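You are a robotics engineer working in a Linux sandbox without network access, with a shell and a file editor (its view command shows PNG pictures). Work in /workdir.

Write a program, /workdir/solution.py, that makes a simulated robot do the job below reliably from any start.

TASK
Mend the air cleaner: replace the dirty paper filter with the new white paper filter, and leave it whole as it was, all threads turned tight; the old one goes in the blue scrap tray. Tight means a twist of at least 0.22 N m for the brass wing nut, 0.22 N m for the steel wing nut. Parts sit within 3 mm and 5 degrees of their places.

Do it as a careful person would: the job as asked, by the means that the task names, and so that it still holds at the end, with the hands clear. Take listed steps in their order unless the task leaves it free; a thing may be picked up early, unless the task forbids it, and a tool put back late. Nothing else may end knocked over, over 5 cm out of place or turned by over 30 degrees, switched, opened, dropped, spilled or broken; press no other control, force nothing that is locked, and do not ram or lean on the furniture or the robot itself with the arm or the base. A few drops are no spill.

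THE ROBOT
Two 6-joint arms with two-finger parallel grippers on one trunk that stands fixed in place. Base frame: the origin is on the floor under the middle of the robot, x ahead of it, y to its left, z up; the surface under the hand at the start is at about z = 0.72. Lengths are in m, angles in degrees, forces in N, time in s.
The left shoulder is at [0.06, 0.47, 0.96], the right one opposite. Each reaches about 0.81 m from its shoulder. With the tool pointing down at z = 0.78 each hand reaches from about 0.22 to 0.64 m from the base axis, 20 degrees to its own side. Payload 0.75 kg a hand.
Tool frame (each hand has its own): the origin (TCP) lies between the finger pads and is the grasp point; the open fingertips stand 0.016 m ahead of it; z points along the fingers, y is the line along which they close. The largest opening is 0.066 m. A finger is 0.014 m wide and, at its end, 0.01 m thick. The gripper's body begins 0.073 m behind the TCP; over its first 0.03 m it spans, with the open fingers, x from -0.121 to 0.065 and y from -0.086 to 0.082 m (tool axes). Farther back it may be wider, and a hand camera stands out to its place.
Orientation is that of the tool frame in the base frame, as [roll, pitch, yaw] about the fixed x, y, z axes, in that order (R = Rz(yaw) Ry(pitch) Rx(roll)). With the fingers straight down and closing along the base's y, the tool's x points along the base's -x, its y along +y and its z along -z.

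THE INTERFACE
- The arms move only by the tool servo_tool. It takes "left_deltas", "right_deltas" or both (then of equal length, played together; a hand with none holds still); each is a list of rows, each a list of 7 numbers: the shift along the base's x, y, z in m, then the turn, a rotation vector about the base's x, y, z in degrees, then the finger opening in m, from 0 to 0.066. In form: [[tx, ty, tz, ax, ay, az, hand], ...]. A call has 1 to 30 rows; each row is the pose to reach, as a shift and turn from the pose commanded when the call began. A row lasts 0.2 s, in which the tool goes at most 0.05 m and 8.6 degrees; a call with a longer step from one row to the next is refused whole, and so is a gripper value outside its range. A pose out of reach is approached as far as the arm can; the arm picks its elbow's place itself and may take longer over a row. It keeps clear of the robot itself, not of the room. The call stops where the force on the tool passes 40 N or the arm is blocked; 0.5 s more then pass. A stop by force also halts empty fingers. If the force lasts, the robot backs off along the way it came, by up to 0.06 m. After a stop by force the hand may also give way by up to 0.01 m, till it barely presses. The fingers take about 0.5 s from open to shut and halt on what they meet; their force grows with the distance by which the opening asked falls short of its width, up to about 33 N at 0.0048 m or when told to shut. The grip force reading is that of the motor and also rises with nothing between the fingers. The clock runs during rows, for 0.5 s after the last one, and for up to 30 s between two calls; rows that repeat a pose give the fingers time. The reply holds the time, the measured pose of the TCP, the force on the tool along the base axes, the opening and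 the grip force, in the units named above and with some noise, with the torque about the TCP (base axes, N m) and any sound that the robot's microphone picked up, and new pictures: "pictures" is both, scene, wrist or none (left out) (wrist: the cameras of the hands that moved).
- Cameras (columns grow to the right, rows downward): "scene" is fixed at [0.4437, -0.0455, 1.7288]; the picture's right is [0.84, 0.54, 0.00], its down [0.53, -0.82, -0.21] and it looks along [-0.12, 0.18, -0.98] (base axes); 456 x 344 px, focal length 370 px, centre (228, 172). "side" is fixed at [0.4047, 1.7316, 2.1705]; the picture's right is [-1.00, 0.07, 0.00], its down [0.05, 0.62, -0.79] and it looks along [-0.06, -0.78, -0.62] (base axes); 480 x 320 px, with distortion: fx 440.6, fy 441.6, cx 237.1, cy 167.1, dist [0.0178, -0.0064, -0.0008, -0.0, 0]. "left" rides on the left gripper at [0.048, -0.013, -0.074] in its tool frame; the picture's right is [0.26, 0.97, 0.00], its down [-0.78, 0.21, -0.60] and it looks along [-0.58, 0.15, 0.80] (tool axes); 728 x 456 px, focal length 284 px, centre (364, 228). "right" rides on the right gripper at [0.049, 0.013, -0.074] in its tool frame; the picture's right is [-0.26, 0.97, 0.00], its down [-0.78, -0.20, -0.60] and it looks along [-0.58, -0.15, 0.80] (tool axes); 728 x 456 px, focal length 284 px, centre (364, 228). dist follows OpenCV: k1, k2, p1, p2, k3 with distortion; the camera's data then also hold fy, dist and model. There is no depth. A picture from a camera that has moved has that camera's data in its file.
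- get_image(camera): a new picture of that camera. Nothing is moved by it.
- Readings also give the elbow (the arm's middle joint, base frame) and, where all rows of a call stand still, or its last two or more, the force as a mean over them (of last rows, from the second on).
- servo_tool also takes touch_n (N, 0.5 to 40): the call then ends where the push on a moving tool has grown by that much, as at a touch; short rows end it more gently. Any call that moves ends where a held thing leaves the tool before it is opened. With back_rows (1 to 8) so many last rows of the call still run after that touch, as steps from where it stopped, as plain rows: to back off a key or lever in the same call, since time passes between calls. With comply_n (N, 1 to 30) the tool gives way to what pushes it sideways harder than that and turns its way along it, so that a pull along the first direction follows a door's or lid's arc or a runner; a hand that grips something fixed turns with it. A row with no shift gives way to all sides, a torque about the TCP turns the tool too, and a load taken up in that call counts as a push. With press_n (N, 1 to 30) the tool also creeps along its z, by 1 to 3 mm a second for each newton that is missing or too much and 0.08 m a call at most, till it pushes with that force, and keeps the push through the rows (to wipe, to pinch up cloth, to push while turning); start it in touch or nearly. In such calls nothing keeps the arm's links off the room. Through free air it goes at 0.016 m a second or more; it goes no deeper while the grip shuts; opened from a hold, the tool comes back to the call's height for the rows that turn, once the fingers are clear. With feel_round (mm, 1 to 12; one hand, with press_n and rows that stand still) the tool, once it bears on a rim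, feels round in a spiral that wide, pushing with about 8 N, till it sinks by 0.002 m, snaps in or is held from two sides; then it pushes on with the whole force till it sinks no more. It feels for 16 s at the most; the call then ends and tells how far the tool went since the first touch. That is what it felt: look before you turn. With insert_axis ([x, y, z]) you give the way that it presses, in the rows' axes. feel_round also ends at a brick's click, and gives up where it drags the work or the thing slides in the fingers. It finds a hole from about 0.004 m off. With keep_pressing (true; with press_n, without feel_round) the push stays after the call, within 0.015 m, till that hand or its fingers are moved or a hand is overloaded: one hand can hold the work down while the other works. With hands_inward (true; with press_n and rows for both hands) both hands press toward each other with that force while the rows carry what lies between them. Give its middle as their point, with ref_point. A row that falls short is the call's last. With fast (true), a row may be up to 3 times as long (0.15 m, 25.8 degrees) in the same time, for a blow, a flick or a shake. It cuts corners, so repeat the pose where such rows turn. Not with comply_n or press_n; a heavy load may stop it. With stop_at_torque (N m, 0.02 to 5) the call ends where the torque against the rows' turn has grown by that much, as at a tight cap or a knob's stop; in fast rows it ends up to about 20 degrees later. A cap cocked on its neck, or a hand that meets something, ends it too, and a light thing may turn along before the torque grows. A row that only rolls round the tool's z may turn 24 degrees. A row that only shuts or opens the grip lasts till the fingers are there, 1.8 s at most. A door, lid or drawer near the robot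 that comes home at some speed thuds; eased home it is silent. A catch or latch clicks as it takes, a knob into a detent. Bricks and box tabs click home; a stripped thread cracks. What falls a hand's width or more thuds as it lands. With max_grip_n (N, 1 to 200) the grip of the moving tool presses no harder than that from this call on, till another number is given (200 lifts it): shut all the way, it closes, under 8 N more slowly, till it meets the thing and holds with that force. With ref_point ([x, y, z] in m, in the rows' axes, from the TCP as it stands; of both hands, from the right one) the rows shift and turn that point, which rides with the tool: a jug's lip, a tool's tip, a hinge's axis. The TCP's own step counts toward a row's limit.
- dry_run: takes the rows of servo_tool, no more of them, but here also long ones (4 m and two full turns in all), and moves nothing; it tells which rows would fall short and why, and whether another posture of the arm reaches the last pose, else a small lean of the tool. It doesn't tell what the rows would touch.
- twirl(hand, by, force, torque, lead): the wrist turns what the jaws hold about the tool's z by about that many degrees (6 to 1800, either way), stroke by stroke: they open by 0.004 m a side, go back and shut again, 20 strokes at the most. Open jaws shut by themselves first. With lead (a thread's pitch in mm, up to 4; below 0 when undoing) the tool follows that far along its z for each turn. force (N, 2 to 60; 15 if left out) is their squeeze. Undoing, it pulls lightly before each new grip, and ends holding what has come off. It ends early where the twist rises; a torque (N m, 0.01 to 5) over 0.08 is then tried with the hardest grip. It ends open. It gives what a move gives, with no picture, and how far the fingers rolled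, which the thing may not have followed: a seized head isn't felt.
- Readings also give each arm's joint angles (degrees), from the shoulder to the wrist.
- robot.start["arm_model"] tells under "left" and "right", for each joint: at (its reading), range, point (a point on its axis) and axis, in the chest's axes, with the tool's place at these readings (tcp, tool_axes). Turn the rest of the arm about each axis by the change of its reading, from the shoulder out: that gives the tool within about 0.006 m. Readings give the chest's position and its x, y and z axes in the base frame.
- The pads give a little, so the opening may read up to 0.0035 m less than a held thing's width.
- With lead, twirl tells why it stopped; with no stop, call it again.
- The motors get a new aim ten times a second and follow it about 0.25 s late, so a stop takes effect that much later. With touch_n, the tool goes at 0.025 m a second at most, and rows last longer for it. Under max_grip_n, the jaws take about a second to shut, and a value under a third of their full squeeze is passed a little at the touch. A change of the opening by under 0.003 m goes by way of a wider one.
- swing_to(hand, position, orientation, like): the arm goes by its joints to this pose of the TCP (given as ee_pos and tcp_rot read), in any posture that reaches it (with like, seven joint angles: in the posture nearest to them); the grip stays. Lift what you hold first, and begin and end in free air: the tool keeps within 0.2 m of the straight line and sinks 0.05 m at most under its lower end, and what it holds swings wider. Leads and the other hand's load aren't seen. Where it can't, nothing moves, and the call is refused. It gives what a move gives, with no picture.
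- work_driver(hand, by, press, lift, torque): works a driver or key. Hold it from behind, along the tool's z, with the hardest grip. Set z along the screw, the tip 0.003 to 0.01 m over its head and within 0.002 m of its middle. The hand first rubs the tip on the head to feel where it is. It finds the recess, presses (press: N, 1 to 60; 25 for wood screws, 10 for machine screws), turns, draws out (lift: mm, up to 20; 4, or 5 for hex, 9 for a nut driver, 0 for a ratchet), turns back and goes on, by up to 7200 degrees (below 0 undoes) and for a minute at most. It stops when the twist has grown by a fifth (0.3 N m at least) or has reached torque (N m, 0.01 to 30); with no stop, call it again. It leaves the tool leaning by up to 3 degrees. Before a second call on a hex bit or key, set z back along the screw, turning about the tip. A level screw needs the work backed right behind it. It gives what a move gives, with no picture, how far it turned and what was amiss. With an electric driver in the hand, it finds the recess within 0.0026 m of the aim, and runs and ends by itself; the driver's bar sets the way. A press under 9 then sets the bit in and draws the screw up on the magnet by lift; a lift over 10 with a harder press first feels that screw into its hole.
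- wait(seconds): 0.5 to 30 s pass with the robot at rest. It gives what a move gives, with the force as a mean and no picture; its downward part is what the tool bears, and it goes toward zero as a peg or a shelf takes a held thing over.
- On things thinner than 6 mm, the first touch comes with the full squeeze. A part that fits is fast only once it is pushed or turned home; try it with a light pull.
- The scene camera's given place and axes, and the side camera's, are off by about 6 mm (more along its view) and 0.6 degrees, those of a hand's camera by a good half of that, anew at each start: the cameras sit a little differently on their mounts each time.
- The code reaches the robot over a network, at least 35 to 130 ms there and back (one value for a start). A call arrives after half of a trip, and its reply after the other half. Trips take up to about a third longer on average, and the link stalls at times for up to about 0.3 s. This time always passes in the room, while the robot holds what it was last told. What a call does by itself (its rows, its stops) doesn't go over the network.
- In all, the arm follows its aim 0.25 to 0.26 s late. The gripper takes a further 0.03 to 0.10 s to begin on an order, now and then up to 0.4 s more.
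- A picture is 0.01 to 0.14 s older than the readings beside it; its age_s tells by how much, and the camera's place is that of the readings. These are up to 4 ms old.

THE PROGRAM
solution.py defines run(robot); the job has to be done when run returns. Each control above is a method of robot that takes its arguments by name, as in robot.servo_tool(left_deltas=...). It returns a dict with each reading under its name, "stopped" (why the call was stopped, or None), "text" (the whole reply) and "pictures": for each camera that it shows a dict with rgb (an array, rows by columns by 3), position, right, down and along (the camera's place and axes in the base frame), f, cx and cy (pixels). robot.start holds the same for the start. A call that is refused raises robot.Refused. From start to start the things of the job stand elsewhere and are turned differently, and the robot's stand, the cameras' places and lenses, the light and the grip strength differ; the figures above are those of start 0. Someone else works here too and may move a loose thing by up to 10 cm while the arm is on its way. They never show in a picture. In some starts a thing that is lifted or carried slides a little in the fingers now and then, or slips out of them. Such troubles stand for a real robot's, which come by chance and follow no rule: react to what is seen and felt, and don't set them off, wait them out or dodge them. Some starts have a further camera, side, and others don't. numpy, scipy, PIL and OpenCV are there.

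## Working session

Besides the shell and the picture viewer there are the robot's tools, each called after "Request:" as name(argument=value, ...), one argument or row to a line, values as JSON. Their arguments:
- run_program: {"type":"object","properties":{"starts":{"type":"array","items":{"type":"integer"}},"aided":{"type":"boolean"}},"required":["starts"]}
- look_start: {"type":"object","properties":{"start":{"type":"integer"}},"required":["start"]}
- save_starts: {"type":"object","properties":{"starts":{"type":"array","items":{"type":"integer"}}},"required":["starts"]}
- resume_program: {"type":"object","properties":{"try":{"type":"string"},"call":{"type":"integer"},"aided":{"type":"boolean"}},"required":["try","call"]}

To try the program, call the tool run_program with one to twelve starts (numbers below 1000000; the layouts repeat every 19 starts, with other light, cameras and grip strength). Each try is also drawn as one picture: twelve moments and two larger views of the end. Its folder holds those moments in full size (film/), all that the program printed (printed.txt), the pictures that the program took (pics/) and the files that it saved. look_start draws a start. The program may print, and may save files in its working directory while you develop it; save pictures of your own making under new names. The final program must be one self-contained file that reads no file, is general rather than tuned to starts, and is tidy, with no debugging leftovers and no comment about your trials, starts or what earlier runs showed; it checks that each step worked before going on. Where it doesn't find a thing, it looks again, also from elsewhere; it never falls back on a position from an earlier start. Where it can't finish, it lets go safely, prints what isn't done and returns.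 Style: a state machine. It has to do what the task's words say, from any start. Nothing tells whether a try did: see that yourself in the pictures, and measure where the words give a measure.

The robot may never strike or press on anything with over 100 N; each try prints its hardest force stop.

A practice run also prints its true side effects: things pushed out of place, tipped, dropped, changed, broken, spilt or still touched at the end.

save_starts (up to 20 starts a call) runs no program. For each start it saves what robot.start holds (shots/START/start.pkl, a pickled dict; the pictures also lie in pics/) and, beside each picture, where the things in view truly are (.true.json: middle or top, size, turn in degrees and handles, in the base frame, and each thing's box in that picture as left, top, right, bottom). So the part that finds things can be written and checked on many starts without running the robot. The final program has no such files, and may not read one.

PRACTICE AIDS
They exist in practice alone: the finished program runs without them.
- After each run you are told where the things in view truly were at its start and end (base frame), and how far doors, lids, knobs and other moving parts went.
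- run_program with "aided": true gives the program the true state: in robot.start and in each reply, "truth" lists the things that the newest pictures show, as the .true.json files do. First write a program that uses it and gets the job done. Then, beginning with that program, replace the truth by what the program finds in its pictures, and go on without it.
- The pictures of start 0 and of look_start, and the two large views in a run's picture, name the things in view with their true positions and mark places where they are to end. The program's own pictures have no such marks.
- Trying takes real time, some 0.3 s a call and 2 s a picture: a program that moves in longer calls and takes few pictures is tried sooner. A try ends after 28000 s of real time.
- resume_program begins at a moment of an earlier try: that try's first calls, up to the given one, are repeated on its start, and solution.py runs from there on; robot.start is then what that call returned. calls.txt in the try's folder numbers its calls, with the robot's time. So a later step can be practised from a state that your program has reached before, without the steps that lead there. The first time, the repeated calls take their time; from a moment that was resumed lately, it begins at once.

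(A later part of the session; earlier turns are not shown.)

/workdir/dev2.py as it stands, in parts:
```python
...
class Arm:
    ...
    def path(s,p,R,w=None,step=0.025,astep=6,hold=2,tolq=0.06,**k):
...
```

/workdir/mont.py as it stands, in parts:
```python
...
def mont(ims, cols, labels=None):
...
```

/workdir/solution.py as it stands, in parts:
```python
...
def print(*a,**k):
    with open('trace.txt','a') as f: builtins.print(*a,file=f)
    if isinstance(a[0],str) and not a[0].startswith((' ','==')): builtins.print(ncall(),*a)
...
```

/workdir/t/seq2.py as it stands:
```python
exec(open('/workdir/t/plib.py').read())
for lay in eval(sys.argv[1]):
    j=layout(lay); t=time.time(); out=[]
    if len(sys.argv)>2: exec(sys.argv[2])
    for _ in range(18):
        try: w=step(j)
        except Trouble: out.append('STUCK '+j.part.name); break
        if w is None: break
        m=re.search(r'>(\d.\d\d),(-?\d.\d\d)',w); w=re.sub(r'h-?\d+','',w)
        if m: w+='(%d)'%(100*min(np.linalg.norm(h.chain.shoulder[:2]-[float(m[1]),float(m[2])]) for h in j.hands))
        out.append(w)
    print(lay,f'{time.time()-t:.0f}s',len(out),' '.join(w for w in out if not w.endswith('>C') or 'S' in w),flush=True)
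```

View /workdir/tmp/a.png

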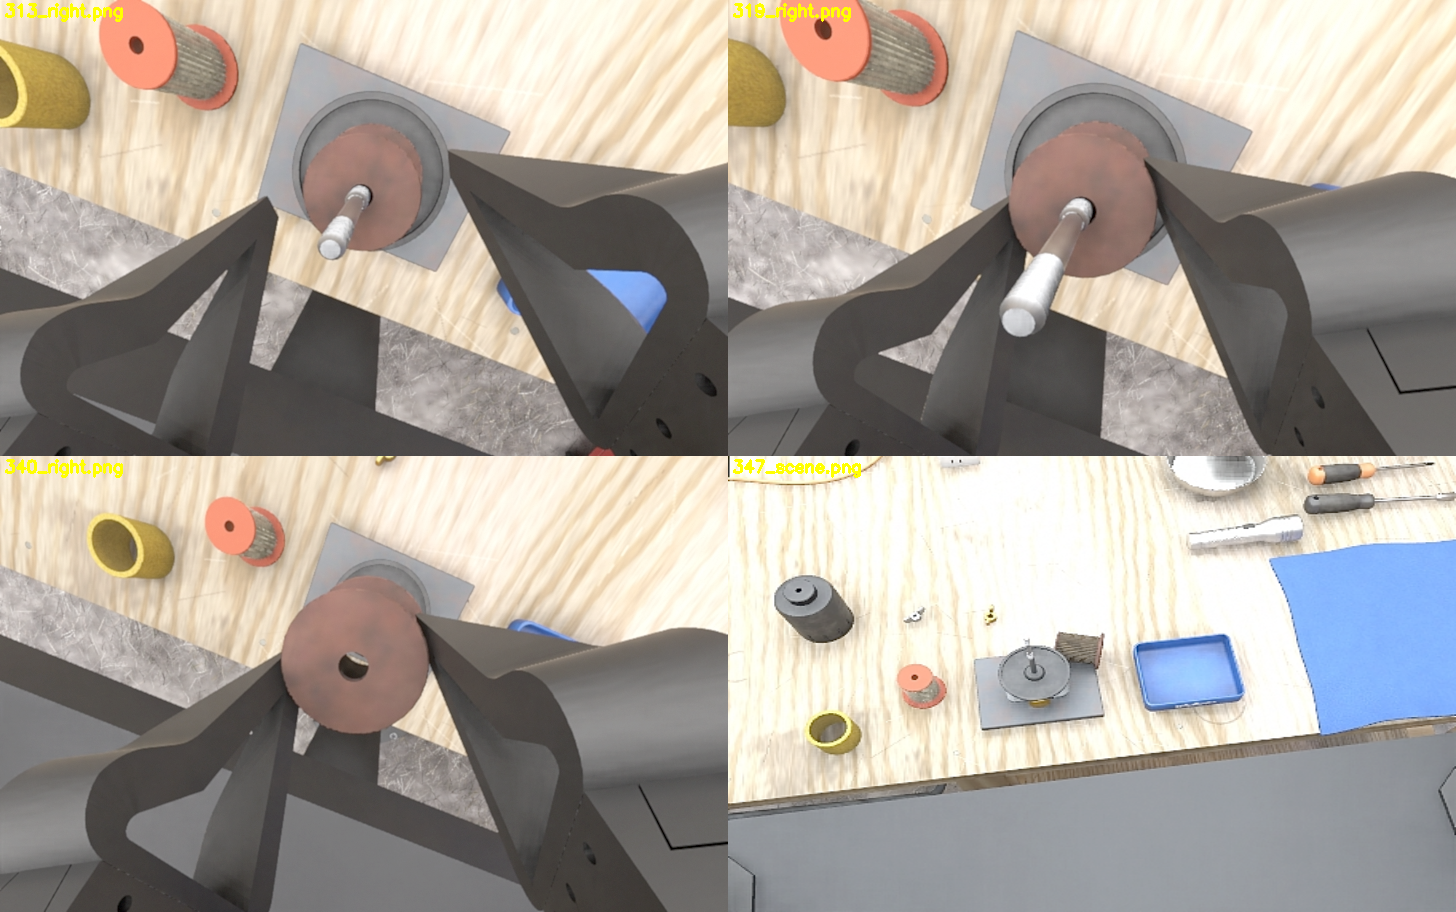

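```bash
cd /workdir && (timeout 400 python3 t/seq2.py "range(0,10)" > tmp/s2a.txt 2>&1 &) ; timeout 400 python3 t/seq2.py "range(10,19)" > tmp/s2b.txt 2>&1; sleep 8; cat tmp/s2a.txt tmp/s2b.txt; cat src/*.py > solution.py; python3 -m py_compile solution.py; python3 -m pyflakes solution.py 2>&1 | head; awk 'length>120' solution.py; wc -l solution.py
```

```text
0 5s 10 st:l0>0.34,0.19(39) co:l20>0.55,0.36(50) fo:l20>0.55,0.13(59) br:l0>0.45,0.21(46) di:r28>T
1 4s 10 st:l0>0.39,0.27(38) co:l20>0.51,0.31(47) fo:l20>0.40,0.40(34) br:l0>0.40,0.15(46) di:l20>T
2 6s 10 st:l0>0.42,0.25(42) co:l20>0.49,0.39(43) fo:l20>0.36,0.36(31) br:l0>0.30,0.25(32) di:r28>T
3 5s 10 st:l0>0.45,0.12(52) co:l20>0.31,0.46(25) fo:l20>0.34,0.34(30) br:l0>0.28,0.25(31) di:r20>T
4 5s 10 st:l0>0.48,0.30(45) co:l20>0.55,0.40(49) fo:l20>0.37,0.40(31) br:l0>0.46,0.19(48) di:r20>T
5 5s 10 st:l0>0.48,0.33(44) co:l20>0.49,0.46(43) fo:l20>0.34,0.45(28) br:l0>0.49,0.21(50) di:l20>T
6 6s 10 st:r0>0.54,-0.29(51) co:r20>0.64,-0.26(61) fo:r20>0.48,-0.36(43) br:r0>0.52,-0.15(56) di:r20>T
7 6s 10 st:l0>0.28,0.19(35) co:l20>0.33,0.43(27) fo:l20>0.42,0.33(38) br:l0>0.49,0.22(49) di:r20>T
8 5s 10 st:l0>0.45,0.13(51) co:l20>0.48,0.42(42) fo:l20>0.28,0.40(23) br:l0>0.43,0.24(43) di:l20>T
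9 4s 10 st:l0>0.52,0.39(46) co:l20>0.51,0.52(45) fo:l20>0.37,0.48(31) br:l0>0.52,0.27(50) di:l20>T
10 5s 10 st:l0>0.31,0.27(32) co:l20>0.30,0.49(24) fo:l20>0.33,0.37(28) br:l0>0.45,0.16(49) di:l20>T
11 5s 10 st:l0>0.45,0.30(42) co:l20>0.55,0.37(50) fo:l20>0.36,0.39(31) br:l0>0.45,0.19(48) di:r20>T
12 5s 10 st:l0>0.43,0.24(43) co:l20>0.31,0.39(26) fo:l20>0.52,0.31(48) br:l0>0.33,0.21(37) di:r20>T
13 6s 10 st:r0>0.30,-0.05(48) co:l46>0.52,0.25(50) fo:r20>0.58,-0.33(53) br:r0>0.28,0.06(46) di:r20>T
14 5s 10 st:r0>0.57,-0.24(55) co:r20>0.60,-0.14(63) fo:r20>0.37,0.09(49) br:r0>0.55,-0.35(50) di:r20>T
15 5s 10 st:l0>0.52,0.25(50) co:l20>0.55,0.48(49) fo:l20>0.40,0.45(34) br:l0>0.39,0.24(40) di:l35>T
16 6s 10 st:l0>0.36,0.31(34) co:l20>0.51,0.10(58) fo:l20>0.51,0.28(48) br:l0>0.30,0.21(35) di:r20>T
17 5s 10 st:l-4>0.51,0.25(50) co:l20>0.48,0.39(42) fo:l20>0.55,0.10(61) br:l-4>0.45,0.16(49) di:r20>T
18 6s 10 st:r0>0.54,-0.27(52) co:r20>0.48,-0.36(43) fo:r20>0.64,-0.23(62) br:r0>0.52,-0.15(56) di:r20>T
python3.13: No module named pyflakes
2122 solution.py
```

```bash
cd /workdir && cp solution.py old/final_v3.py && cp -r src old/src_v3
```

```text
(no output)
```

Request:
run_program(
  starts=[224,225,226,227,228,229,230,231,232,233,234,235],
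)

```text
start 224: the program ran to its end; ended at 1188 s after 691 calls; force stops 0; side effects: none; picture: runs/058_start224/film.png
truly, at the start (base frame, m): white paper filter middle [0.438, 0.326, 0.75], turned 83.0 degrees; air cleaner cover middle [0.455, 0.1, 0.837], turned -90.0 degrees; steel wing nut middle [0.455, 0.1, 0.897], turned -90.0 degrees; scrap top [0.45, -0.1, 0.724], turned -90.0 degrees; blue scrap tray middle [0.45, -0.1, 0.735], turned -90.0 degrees; air cleaner base middle [0.455, 0.1, 0.81], turned -90.0 degrees
truly, at the end (base frame, m): white paper filter middle [0.457, 0.099, 0.816], turned 59.0 degrees; air cleaner cover middle [0.457, 0.099, 0.837], turned -92.0 degrees; steel wing nut middle [0.456, 0.1, 0.897], turned -94.0 degrees; dirty paper filter middle [0.441, -0.105, 0.754], turned -62.0 degrees; scrap top [0.45, -0.1, 0.724], turned -90.0 degrees; microfibre cloth middle [0.49, -0.421, 0.723]
the air cleaner is mended

start 225: the program ran to its end; ended at 1301 s after 816 calls; force stops 0; side effects: none; picture: runs/058_start225/film.png
truly, at the start (base frame, m): white paper filter middle [0.405, 0.198, 0.75], turned 107.0 degrees; air cleaner cover middle [0.355, 0.05, 0.837], turned -90.0 degrees; steel wing nut middle [0.355, 0.05, 0.897], turned -90.0 degrees; scrap top [0.35, -0.15, 0.724], turned -90.0 degrees; blue scrap tray middle [0.35, -0.15, 0.735], turned -90.0 degrees; air cleaner base middle [0.355, 0.05, 0.81], turned -90.0 degrees; torch middle [0.595, -0.28, 0.742], turned -90.0 degrees
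truly, at the end (base frame, m): white paper filter middle [0.356, 0.049, 0.816], turned 91.0 degrees; air cleaner cover middle [0.356, 0.048, 0.837], turned -131.0 degrees; steel wing nut middle [0.356, 0.049, 0.897], turned 75.0 degrees; dirty paper filter middle [0.348, -0.149, 0.754], turned -105.0 degrees; scrap top [0.35, -0.15, 0.724], turned -90.0 degrees; microfibre cloth middle [0.391, -0.471, 0.723]
CHECK: the cover is not on its seat
the air cleaner is mended

start 226: the program ran to its end; ended at 1389 s after 777 calls; force stops 0; side effects: none; picture: runs/058_start226/film.png
truly, at the start (base frame, m): white paper filter middle [0.339, 0.23, 0.75], turned -105.0 degrees; air cleaner cover middle [0.405, 0.0, 0.837], turned -90.0 degrees; steel wing nut middle [0.405, 0.0, 0.897], turned -90.0 degrees; scrap top [0.4, -0.2, 0.724], turned -90.0 degrees; blue scrap tray middle [0.4, -0.2, 0.735], turned -90.0 degrees; air cleaner base middle [0.405, 0.0, 0.81], turned -90.0 degrees; torch middle [0.645, -0.33, 0.742], turned -90.0 degrees
truly, at the end (base frame, m): white paper filter middle [0.404, -0.001, 0.816], turned -120.0 degrees; air cleaner cover middle [0.404, -0.002, 0.837], turned -99.0 degrees; steel wing nut middle [0.403, -0.001, 0.897], turned 83.0 degrees; dirty paper filter middle [0.4, -0.2, 0.754], turned -104.0 degrees; scrap top [0.4, -0.2, 0.724], turned -90.0 degrees; microfibre cloth middle [0.441, -0.521, 0.723]
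the air cleaner is mended

start 227: the program ran to its end; ended at 1263 s after 744 calls; force stops 0; side effects: none; picture: runs/058_start227/film.png
truly, at the start (base frame, m): white paper filter middle [0.534, 0.111, 0.75], turned -100.0 degrees; air cleaner cover middle [0.405, -0.05, 0.837], turned -90.0 degrees; steel wing nut middle [0.405, -0.05, 0.897], turned -90.0 degrees; scrap top [0.4, -0.25, 0.724], turned -90.0 degrees; blue scrap tray middle [0.4, -0.25, 0.735], turned -90.0 degrees; air cleaner base middle [0.405, -0.05, 0.81], turned -90.0 degrees
truly, at the end (base frame, m): white paper filter middle [0.406, -0.049, 0.816], turned -123.0 degrees; yellow foam sleeve middle [0.406, -0.047, 0.812], turned -90.0 degrees; brass wing nut middle [0.405, -0.049, 0.855], turned -1.0 degrees; air cleaner cover middle [0.405, -0.048, 0.837], turned -83.0 degrees; steel wing nut middle [0.405, -0.049, 0.897], turned 7.0 degrees; dirty paper filter middle [0.399, -0.25, 0.754], turned -105.0 degrees; scrap top [0.4, -0.25, 0.724], turned -90.0 degrees; microfibre cloth middle [0.44, -0.571, 0.723]
PICK_UP: the new filter is not where it was
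the air cleaner is mended

start 228: the program ran to its end; ended at 1336 s after 741 calls; force stops 0; side effects: none; picture: runs/058_start228/film.png
truly, at the start (base frame, m): white paper filter middle [0.397, 0.321, 0.75], turned -51.0 degrees; air cleaner cover middle [0.405, 0.05, 0.837], turned -90.0 degrees; steel wing nut middle [0.405, 0.05, 0.897], turned -90.0 degrees; scrap top [0.4, -0.15, 0.724], turned -90.0 degrees; blue scrap tray middle [0.4, -0.15, 0.735], turned -90.0 degrees; air cleaner base middle [0.405, 0.05, 0.81], turned -90.0 degrees
truly, at the end (base frame, m): white paper filter middle [0.407, 0.049, 0.816], turned -79.0 degrees; air cleaner cover middle [0.407, 0.048, 0.837], turned -89.0 degrees; steel wing nut middle [0.407, 0.049, 0.897], turned 73.0 degrees; dirty paper filter middle [0.399, -0.151, 0.754], turned -98.0 degrees; scrap top [0.4, -0.15, 0.724], turned -90.0 degrees; microfibre cloth middle [0.441, -0.471, 0.723]
truly, parts that move: pliers jaw turns from 0 (shut) to 32 (open) degrees: 0 at the start, 0 to 0 on the way, 0 at the end
PICK_UP: the brass wing nut is not where it was
the air cleaner is mended

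start 229: the program ran to its end; ended at 1244 s after 696 calls; force stops 0; side effects: none; picture: runs/058_start229/film.png
truly, at the start (base frame, m): white paper filter middle [0.279, 0.331, 0.75], turned -74.0 degrees; air cleaner cover middle [0.255, 0.15, 0.837], turned -90.0 degrees; steel wing nut middle [0.255, 0.15, 0.897], turned -90.0 degrees; scrap top [0.25, -0.05, 0.724], turned -90.0 degrees; blue scrap tray middle [0.25, -0.05, 0.735], turned -90.0 degrees; air cleaner base middle [0.255, 0.15, 0.81], turned -90.0 degrees; torch middle [0.495, -0.18, 0.742], turned -90.0 degrees
truly, at the end (base frame, m): white paper filter middle [0.256, 0.148, 0.816], turned -79.0 degrees; air cleaner cover middle [0.256, 0.148, 0.837], turned -88.0 degrees; steel wing nut middle [0.256, 0.149, 0.897], turned -98.0 degrees; dirty paper filter middle [0.251, -0.047, 0.754], turned -126.0 degrees; scrap top [0.25, -0.05, 0.724], turned -90.0 degrees; microfibre cloth middle [0.291, -0.371, 0.723]; tape measure middle [0.56, -0.59, 0.753], turned -80.0 degrees; nut driver middle [0.54, -0.4, 0.735], turned -92.0 degrees
the air cleaner is mended

start 230: the program ran to its end; ended at 1541 s after 964 calls; force stops 0; side effects: none; picture: runs/058_start230/film.png
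truly, at the start (base frame, m): white paper filter middle [0.438, 0.138, 0.75], turned 160.0 degrees; air cleaner cover middle [0.305, 0.1, 0.837], turned -90.0 degrees; steel wing nut middle [0.305, 0.1, 0.897], turned -90.0 degrees; scrap top [0.3, -0.1, 0.724], turned -90.0 degrees; blue scrap tray middle [0.3, -0.1, 0.735], turned -90.0 degrees; air cleaner base middle [0.305, 0.1, 0.81], turned -90.0 degrees
truly, at the end (base frame, m): white paper filter middle [0.306, 0.098, 0.816], turned -145.0 degrees; air cleaner cover middle [0.306, 0.098, 0.837], turned -93.0 degrees; steel wing nut middle [0.306, 0.099, 0.897], turned -98.0 degrees; dirty paper filter middle [0.3, -0.099, 0.754], turned -107.0 degrees; scrap top [0.3, -0.1, 0.724], turned -90.0 degrees; microfibre cloth middle [0.341, -0.421, 0.723]
PICK_UP: the new filter is not where it was
CHECK: the cover is not on its seat
CHECK: the cover is not on its seat
the air cleaner is mended

start 231: the program ran to its end; ended at 1230 s after 694 calls; force stops 0; side effects: none; picture: runs/058_start231/film.png
truly, at the start (base frame, m): white paper filter middle [0.433, 0.262, 0.75], turned -113.0 degrees; air cleaner cover middle [0.305, 0.1, 0.837], turned -90.0 degrees; steel wing nut middle [0.305, 0.1, 0.897], turned -90.0 degrees; scrap top [0.3, -0.1, 0.724], turned -90.0 degrees; air cleaner base middle [0.305, 0.1, 0.81], turned -90.0 degrees; blue scrap tray middle [0.3, -0.1, 0.735], turned -90.0 degrees
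truly, at the end (base frame, m): white paper filter middle [0.305, 0.099, 0.816], turned -138.0 degrees; air cleaner cover middle [0.306, 0.099, 0.837], turned -88.0 degrees; steel wing nut middle [0.306, 0.099, 0.897], turned 70.0 degrees; dirty paper filter middle [0.299, -0.098, 0.754], turned -105.0 degrees; scrap top [0.301, -0.099, 0.724], turned -90.0 degrees; microfibre cloth middle [0.34, -0.421, 0.723]
the air cleaner is mended

start 232: the program ran to its end; ended at 1255 s after 715 calls; force stops 0; side effects: none; picture: runs/058_start232/film.png
truly, at the start (base frame, m): white paper filter middle [0.35, 0.269, 0.75], turned -111.0 degrees; air cleaner cover middle [0.355, 0.05, 0.837], turned -90.0 degrees; steel wing nut middle [0.355, 0.05, 0.897], turned -90.0 degrees; scrap top [0.35, -0.15, 0.724], turned -90.0 degrees; air cleaner base middle [0.355, 0.05, 0.81], turned -90.0 degrees; blue scrap tray middle [0.35, -0.15, 0.735], turned -90.0 degrees
truly, at the end (base frame, m): white paper filter middle [0.356, 0.048, 0.816], turned -117.0 degrees; air cleaner cover middle [0.357, 0.048, 0.837], turned -86.0 degrees; steel wing nut middle [0.356, 0.049, 0.897], turned 81.0 degrees; dirty paper filter middle [0.35, -0.147, 0.754], turned -102.0 degrees; scrap top [0.35, -0.15, 0.724], turned -90.0 degrees; microfibre cloth middle [0.391, -0.471, 0.723]
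truly, parts that move: pliers jaw turns from 0 (shut) to 32 (open) degrees: 0 at the start, 0 to 0 on the way, 0 at the end
the air cleaner is mended

start 233: the program ran to its end; ended at 1219 s after 676 calls; force stops 0; side effects: none; picture: runs/058_start233/film.png
truly, at the start (base frame, m): white paper filter middle [0.347, 0.319, 0.75], turned 40.0 degrees; air cleaner cover middle [0.355, 0.15, 0.837], turned -90.0 degrees; steel wing nut middle [0.355, 0.15, 0.897], turned -90.0 degrees; scrap top [0.35, -0.05, 0.724], turned -90.0 degrees; blue scrap tray middle [0.35, -0.05, 0.735], turned -90.0 degrees; air cleaner base middle [0.355, 0.15, 0.81], turned -90.0 degrees
truly, at the end (base frame, m): white paper filter middle [0.357, 0.149, 0.816], turned 37.0 degrees; air cleaner cover middle [0.358, 0.149, 0.837], turned -90.0 degrees; steel wing nut middle [0.357, 0.149, 0.897], turned 64.0 degrees; dirty paper filter middle [0.349, -0.053, 0.754], turned -42.0 degrees; scrap top [0.351, -0.052, 0.724], turned -90.0 degrees; microfibre cloth middle [0.39, -0.371, 0.723]
truly, parts that move: pliers jaw turns from 0 (shut) to 32 (open) degrees: 0 at the start, 0 to 0 on the way, 0 at the end
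the air cleaner is mended

start 234: the program ran to its end; ended at 1330 s after 743 calls; force stops 0; side effects: none; picture: runs/058_start234/film.png
truly, at the start (base frame, m): white paper filter middle [0.361, 0.213, 0.75], turned -24.0 degrees; air cleaner cover middle [0.405, -0.05, 0.837], turned -90.0 degrees; steel wing nut middle [0.405, -0.05, 0.897], turned -90.0 degrees; scrap top [0.4, -0.25, 0.724], turned -90.0 degrees; air cleaner base middle [0.405, -0.05, 0.81], turned -90.0 degrees; blue scrap tray middle [0.4, -0.25, 0.735], turned -90.0 degrees
truly, at the end (base frame, m): white paper filter middle [0.406, -0.049, 0.816], turned -35.0 degrees; yellow foam sleeve middle [0.407, -0.048, 0.812], turned -83.0 degrees; brass wing nut middle [0.406, -0.05, 0.855], turned 33.0 degrees; air cleaner cover middle [0.406, -0.049, 0.837], turned -84.0 degrees; steel wing nut middle [0.406, -0.05, 0.897], turned -26.0 degrees; dirty paper filter middle [0.401, -0.25, 0.754], turned -102.0 degrees; scrap top [0.4, -0.25, 0.724], turned -90.0 degrees; microfibre cloth middle [0.441, -0.571, 0.723]
the air cleaner is mended

start 235: the program ran to its end; ended at 1191 s after 682 calls; force stops 0; side effects: none; picture: runs/058_start235/film.png
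truly, at the start (base frame, m): white paper filter middle [0.375, 0.199, 0.75], turned 95.0 degrees; air cleaner cover middle [0.355, 0.05, 0.837], turned -90.0 degrees; steel wing nut middle [0.355, 0.05, 0.897], turned -90.0 degrees; scrap top [0.35, -0.15, 0.724], turned -90.0 degrees; blue scrap tray middle [0.35, -0.15, 0.735], turned -90.0 degrees; air cleaner base middle [0.355, 0.05, 0.81], turned -90.0 degrees; torch middle [0.595, -0.28, 0.742], turned -90.0 degrees
truly, at the end (base frame, m): white paper filter middle [0.356, 0.049, 0.816], turned 82.0 degrees; air cleaner cover middle [0.356, 0.048, 0.837], turned -91.0 degrees; steel wing nut middle [0.356, 0.049, 0.897], turned 78.0 degrees; dirty paper filter middle [0.352, -0.15, 0.754], turned -103.0 degrees; scrap top [0.35, -0.15, 0.724], turned -90.0 degrees; microfibre cloth middle [0.391, -0.471, 0.723]
the air cleaner is mended
```

```bash
cd /workdir && cmp solution.py old/final_v3.py && cmp solution.py runs/058_start224/solution.py && echo "solution.py = the version run in batch 058"; for s in $(seq 224 235); do echo "$s: $(tr '\n' '|' < runs/058_start$s/printed.txt)"; done; ls runs/058_start224/film; python3 - <<'EOF'
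import cv2
from mont import mont
ims=[]
for s in range(224,236):
    im=cv2.imread(f'runs/058_start{s}/film.png'); ims.append(cv2.resize(im[600:,:640],(520,325),interpolation=cv2.INTER_AREA))
cv2.imwrite('tmp/end058.png',mont(ims,3,[str(s) for s in range(224,236)]))
EOF
```

```text
solution.py = the version run in batch 058
224: the air cleaner is mended|
225: CHECK: the cover is not on its seat|the air cleaner is mended|
226: the air cleaner is mended|
227: PICK_UP: the new filter is not where it was|the air cleaner is mended|
228: PICK_UP: the brass wing nut is not where it was|the air cleaner is mended|
229: the air cleaner is mended|
230: PICK_UP: the new filter is not where it was|CHECK: the cover is not on its seat|CHECK: the cover is not on its seat|the air cleaner is mended|
231: the air cleaner is mended|
232: the air cleaner is mended|
233: the air cleaner is mended|
234: the air cleaner is mended|
235: the air cleaner is mended|
00_0s.png
01_43s.png
02_83s.png
03_145s.png
04_207s.png
05_289s.png
06_401s.png
07_554s.png
08_727s.png
09_896s.png
10_1048s.png
11_1188s.png
```

View /workdir/tmp/end058.png

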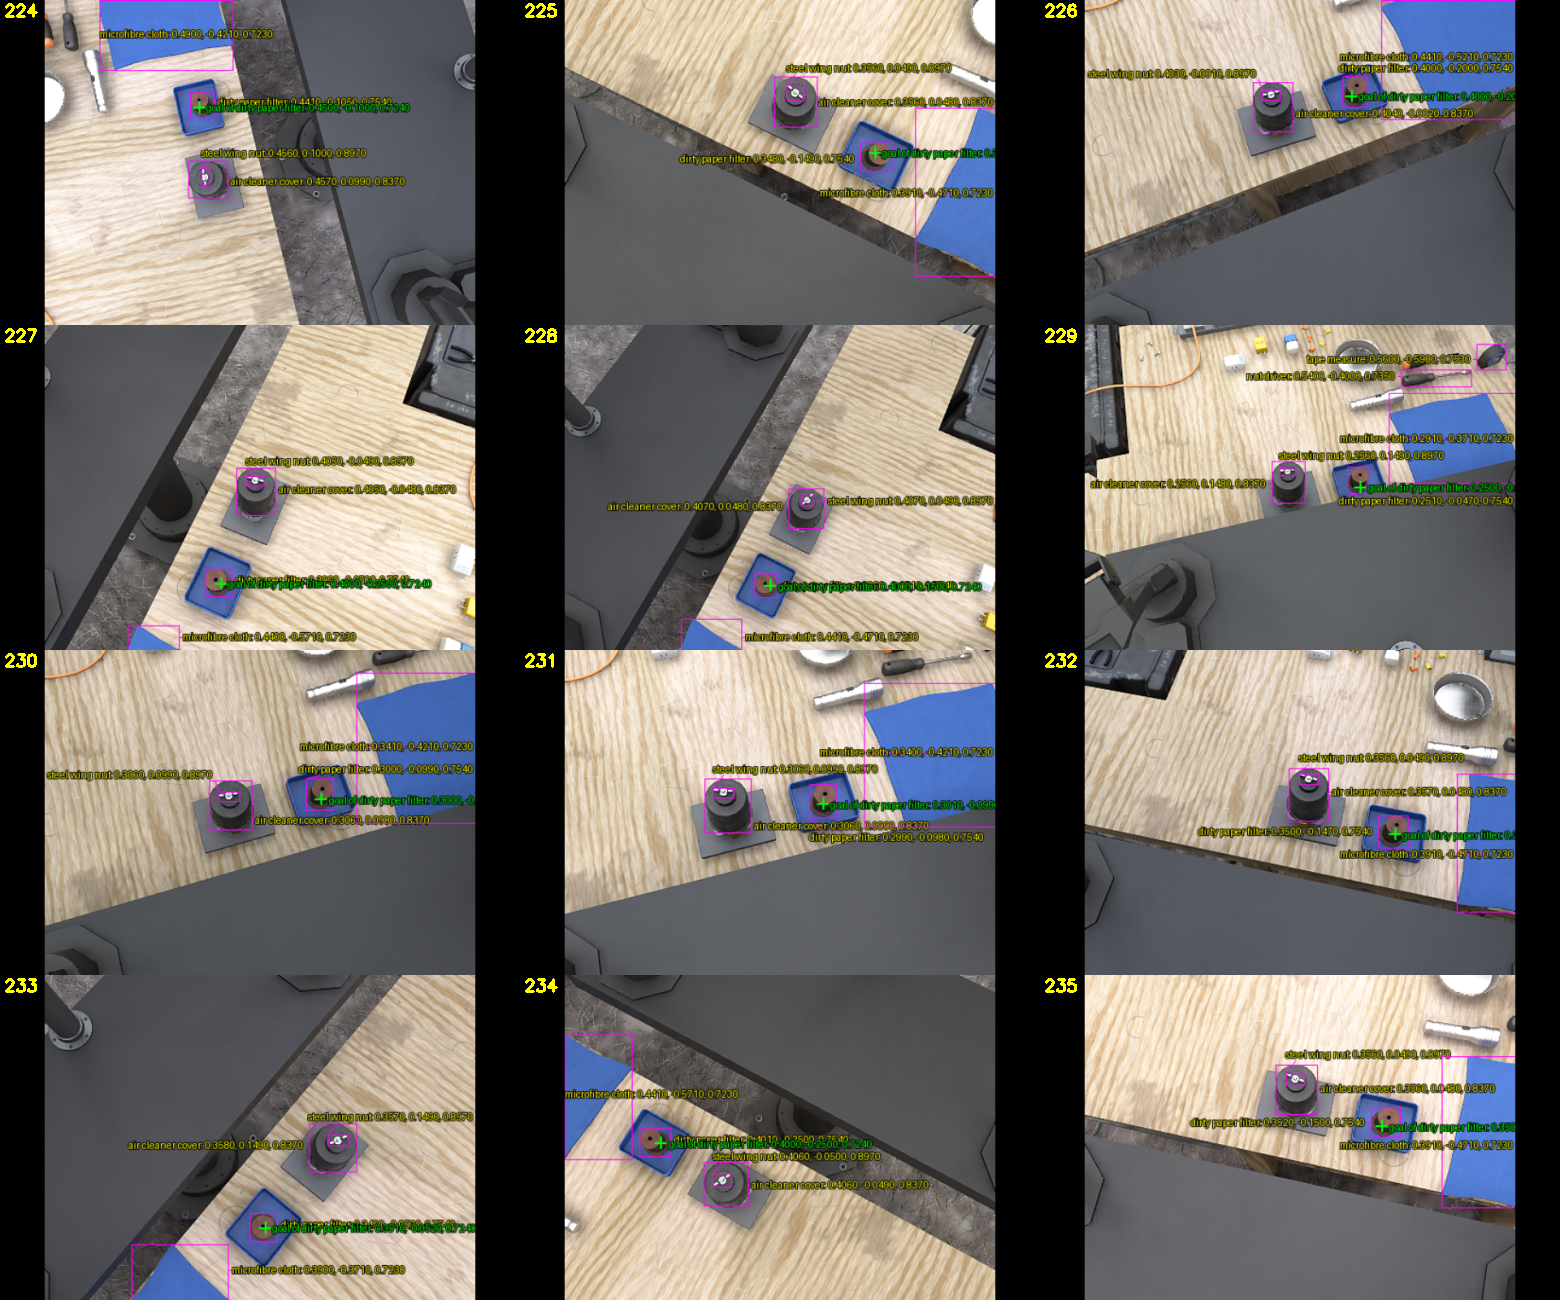

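```bash
cd /workdir && python3 - <<'EOF'
import cv2,glob,os,numpy as np
from mont import mont
ims=[]; labs=[]
for s in range(224,236):
    fs=[f for f in sorted(glob.glob(f'runs/058_start{s}/pics/*.png'),key=lambda f:int(os.path.basename(f).split('_')[0])) if 'scene' not in f and 'side' not in f]
    for f in fs[::-1]:
        im=cv2.imread(f); h=cv2.cvtColor(im,cv2.COLOR_BGR2HSV)
        m=((h[...,0]>19)&(h[...,0]<33)&(h[...,1]>130)&(h[...,2]>70)).astype(np.uint8); m[:,:220]=0; m[:,520:]=0
        n,l,st,c=cv2.connectedComponentsWithStats(m)
        if n>1 and st[1:,4].max()>3500:
            x,y=c[1+st[1:,4].argmax()].astype(int); x0=int(np.clip(x-130,0,728-260)); y0=int(np.clip(y-130,0,456-260))
            ims.append(cv2.resize(im[y0:y0+260,x0:x0+260],(360,360))); labs.append(f'{s} {os.path.basename(f)}'); break
    else: print('none',s)
cv2.imwrite('tmp/in058.png',mont(ims,4,labs))
EOF
echo "--- file use / leftovers:"; grep -nE "open\(|pickle|truth|imread|imwrite|np\.load|TODO|debug|trial|start [0-9]" solution.py; echo "--- prints:"; grep -n "print(" solution.py; echo "--- imports:"; grep -nE "^(import|from) " solution.py; echo "--- long lines:"; awk 'length>120' solution.py | wc -l; echo "--- comments:"; grep -nE "#" solution.py | cut -c1-150
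```

```text
none 232
--- file use / leftovers:
--- prints:
1596:            print(f"{self.state.name}: {trouble}")
2115:        print("not done: " + ", ".join(missing) if missing else "the air cleaner is mended")
--- imports:
11:import copy
12:from collections import Counter
13:from contextlib import suppress
14:from dataclasses import dataclass, field
15:from enum import Enum, auto
16:from functools import cache
17:from itertools import product
19:import cv2
20:import numpy as np
21:from scipy.spatial.transform import Rotation
--- long lines:
0
--- comments:
26:# ---------------------------------------------------------------- geometry
103:# ---------------------------------------------------------------- pictures
423:# ---------------------------------------------------------------- the robot's own fingers
475:# ---------------------------------------------------------------- the things of the job
480:NECK = 0.03  # the cleaner's radius between its plate and its flange
524:    rings: list  # the solids that look the same however it is turned
525:    paints: list  # (radius, height, colour, least share) of circles of known colour on or round it
543:    mouth: float  # how high that opening is on the part
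544:    play: float  # how far off the middle it may be
545:    beyond: float = -0.008  # how far the part is sent on from there
546:    through: float = -0.003  # how far it has to get
553:    spin: float = 0.0  # a quarter turn takes the part from end to end
563:    seat: float = 0.0  # the height over the bench at which it belongs
564:    gates: tuple = ()  # on its way down
565:    rims: tuple = ()  # (radius, height) of a circle at each end that has its colour
566:    pad: float = 0.0  # the height on the part at which the finger pads take it
567:    other_grips: tuple = ()  # for when it has fallen over and its top can't be got at
572:    travel: float = 0.0  # the length of thread between resting on the stud and tight
628:SLEEVE_EXIT = Gate(0.08, SLEEVE.height, 0.0009, 0.008, 0.003)  # where its top meets the filter's cap on the way up
760:# ---------------------------------------------------------------- arms
765:STRETCH = 0.59  # the farthest that a wrist is taken from its shoulder in free moves
1019:PAD = np.array([0, 0, 0.008])  # where the finger pads bear, in the tool's frame
1147:# ---------------------------------------------------------------- the cleaner and the bench
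1386:# ---------------------------------------------------------------- choosing a hand and its postures
1388:STEEP = 46  # the greatest lean in which a part is taken to the cleaner or the tray
1422:        self.failures = Counter()  # by part, hand and lean
1430:            leans = (20, 46) if part is COVER else (20, 28, 35, 40)  # in between, the cover hides all of the cleaner
1547:# ---------------------------------------------------------------- the job
1549:TIGHT_TWIST = 0.45  # N m beyond the wrist's own friction
1550:MOST_TROUBLES = MOST_DETOURS = 8  # with any one part
1579:        self.finished = set()  # the parts that are where they are to end
1605:    # ------------------------------------------------------------ looking round and choosing
1692:        needs_hand = self.part.is_round == (self.failed is State.CHECK)  # to be seated anew, or to be tightened
1773:    # ------------------------------------------------------------ taking hold
1864:    # ------------------------------------------------------------ nuts
1940:    # ------------------------------------------------------------ along the stud
2040:    # ------------------------------------------------------------ on the bench
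2070:    # ------------------------------------------------------------ trouble and the end
```

View /workdir/tmp/in058.png

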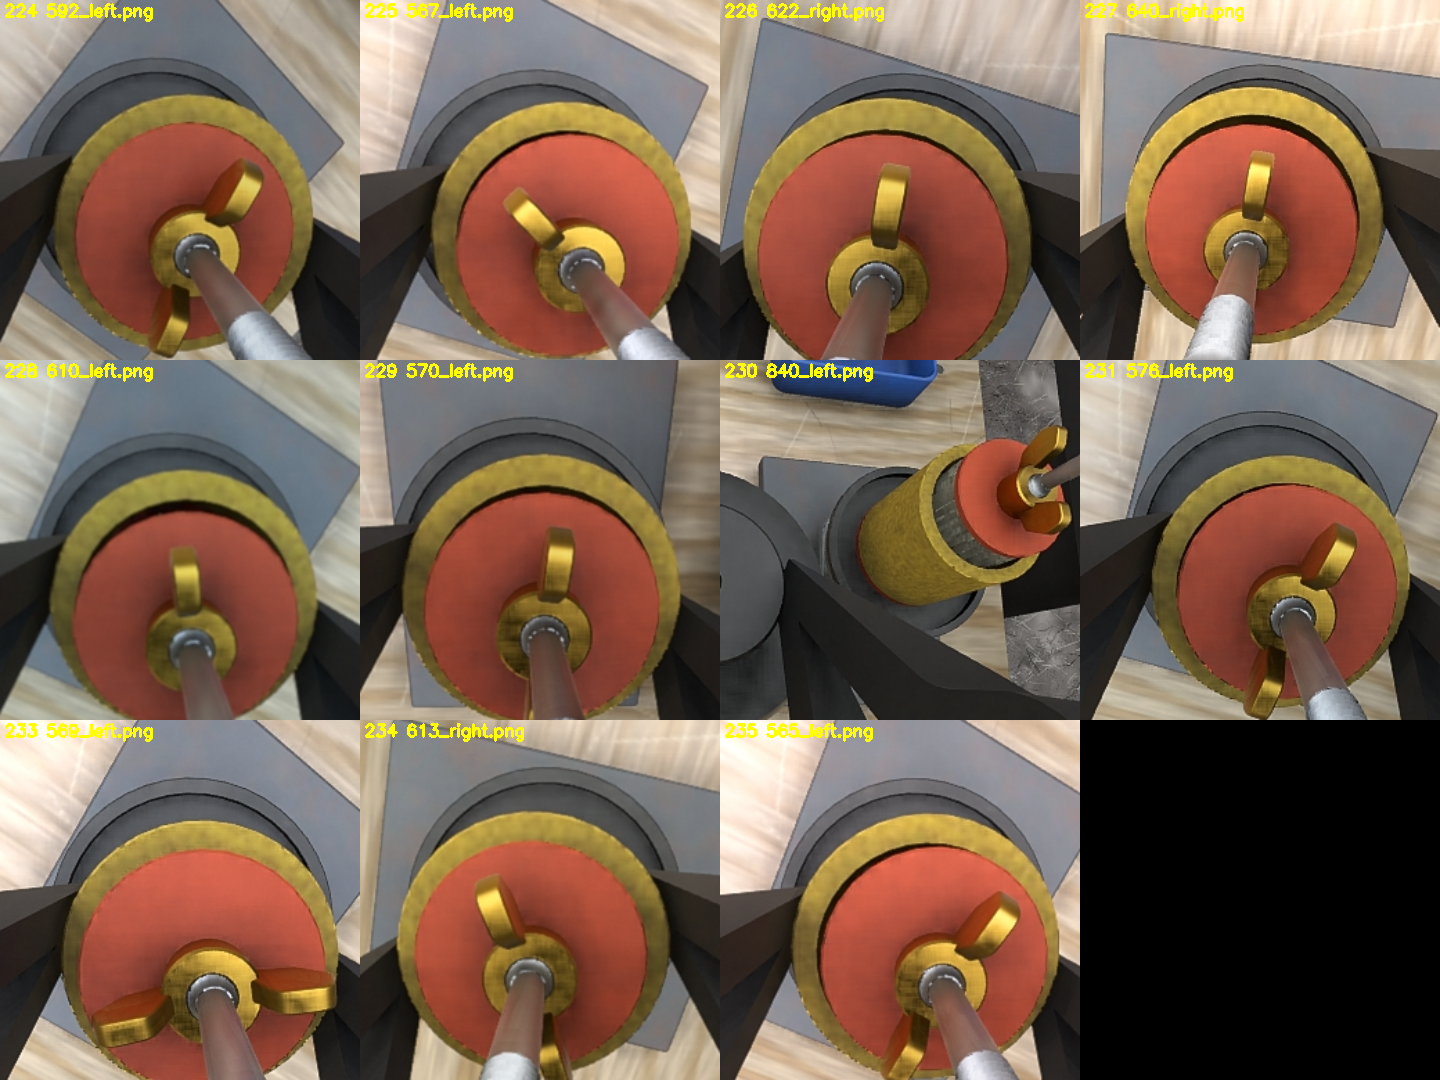

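```bash
cd /workdir && python3 - <<'EOF'
import cv2,glob,os
from mont import mont
n=lambda f:int(os.path.basename(f).split('_')[0])
fs=[f for f in sorted(glob.glob('runs/058_start232/pics/*.png'),key=n) if 585<n(f)<660][:12]
cv2.imwrite('tmp/a.png',mont([cv2.resize(cv2.imread(f),(480,300),interpolation=cv2.INTER_AREA) for f in fs],3,[os.path.basename(f) for f in fs]))
EOF
```

```text
(no output)
```

View /workdir/tmp/a.png

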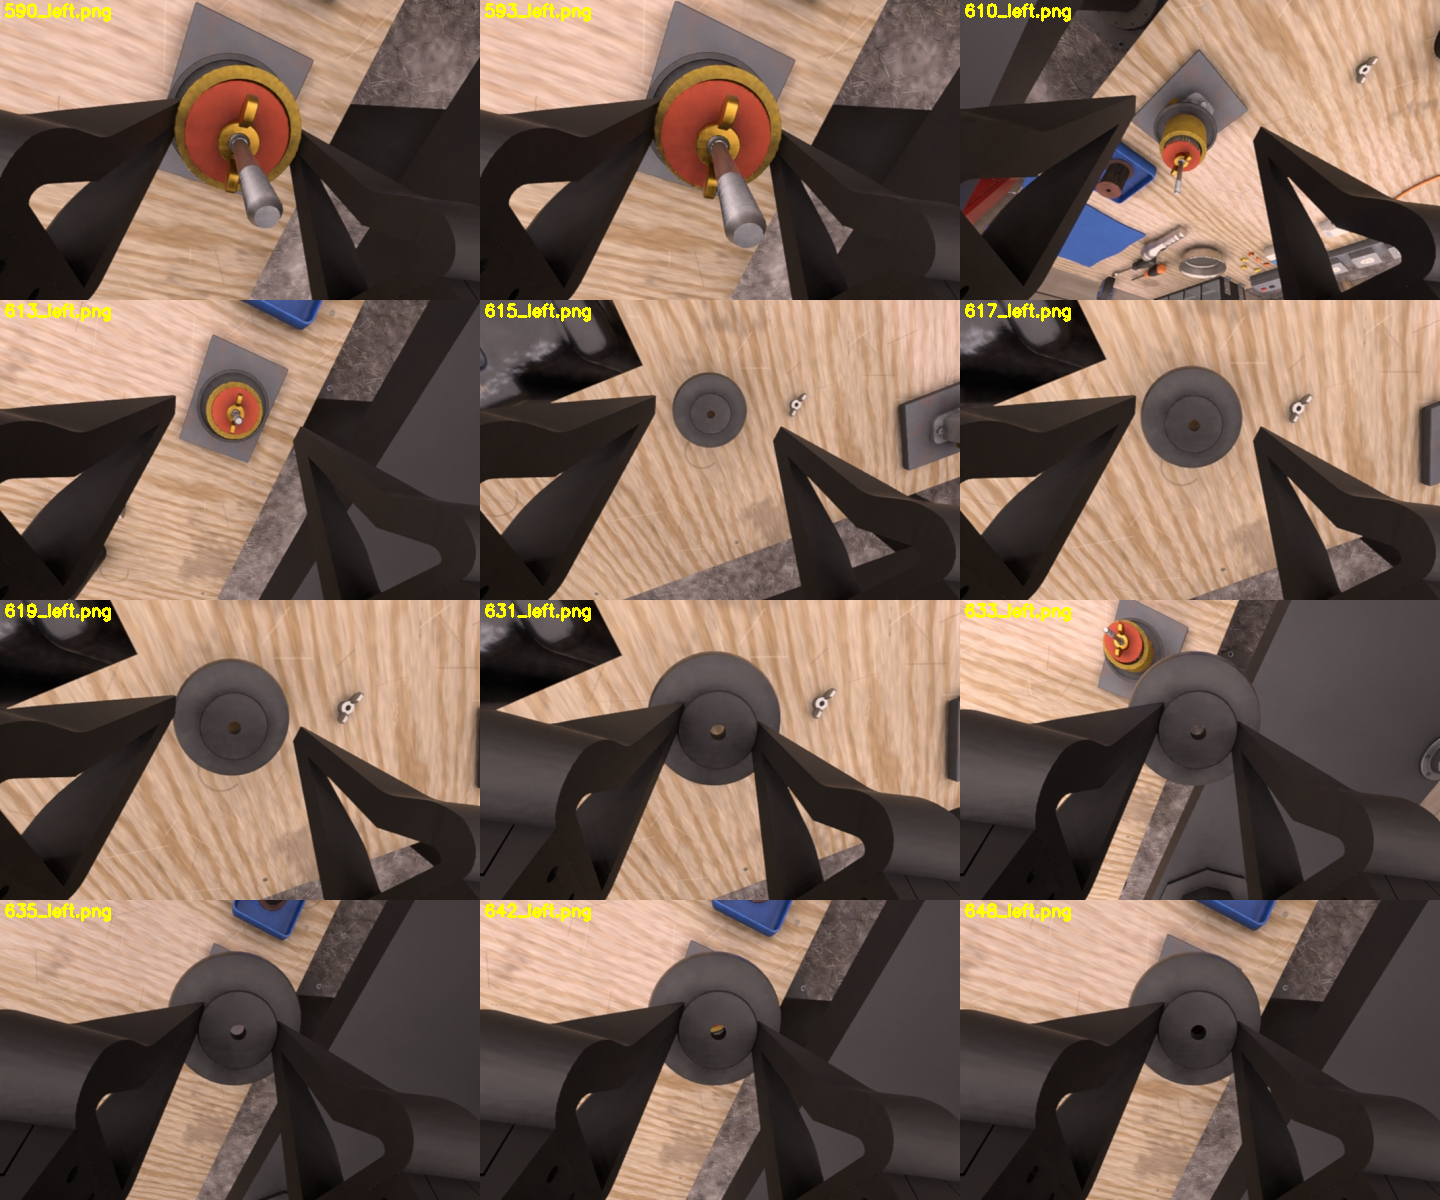

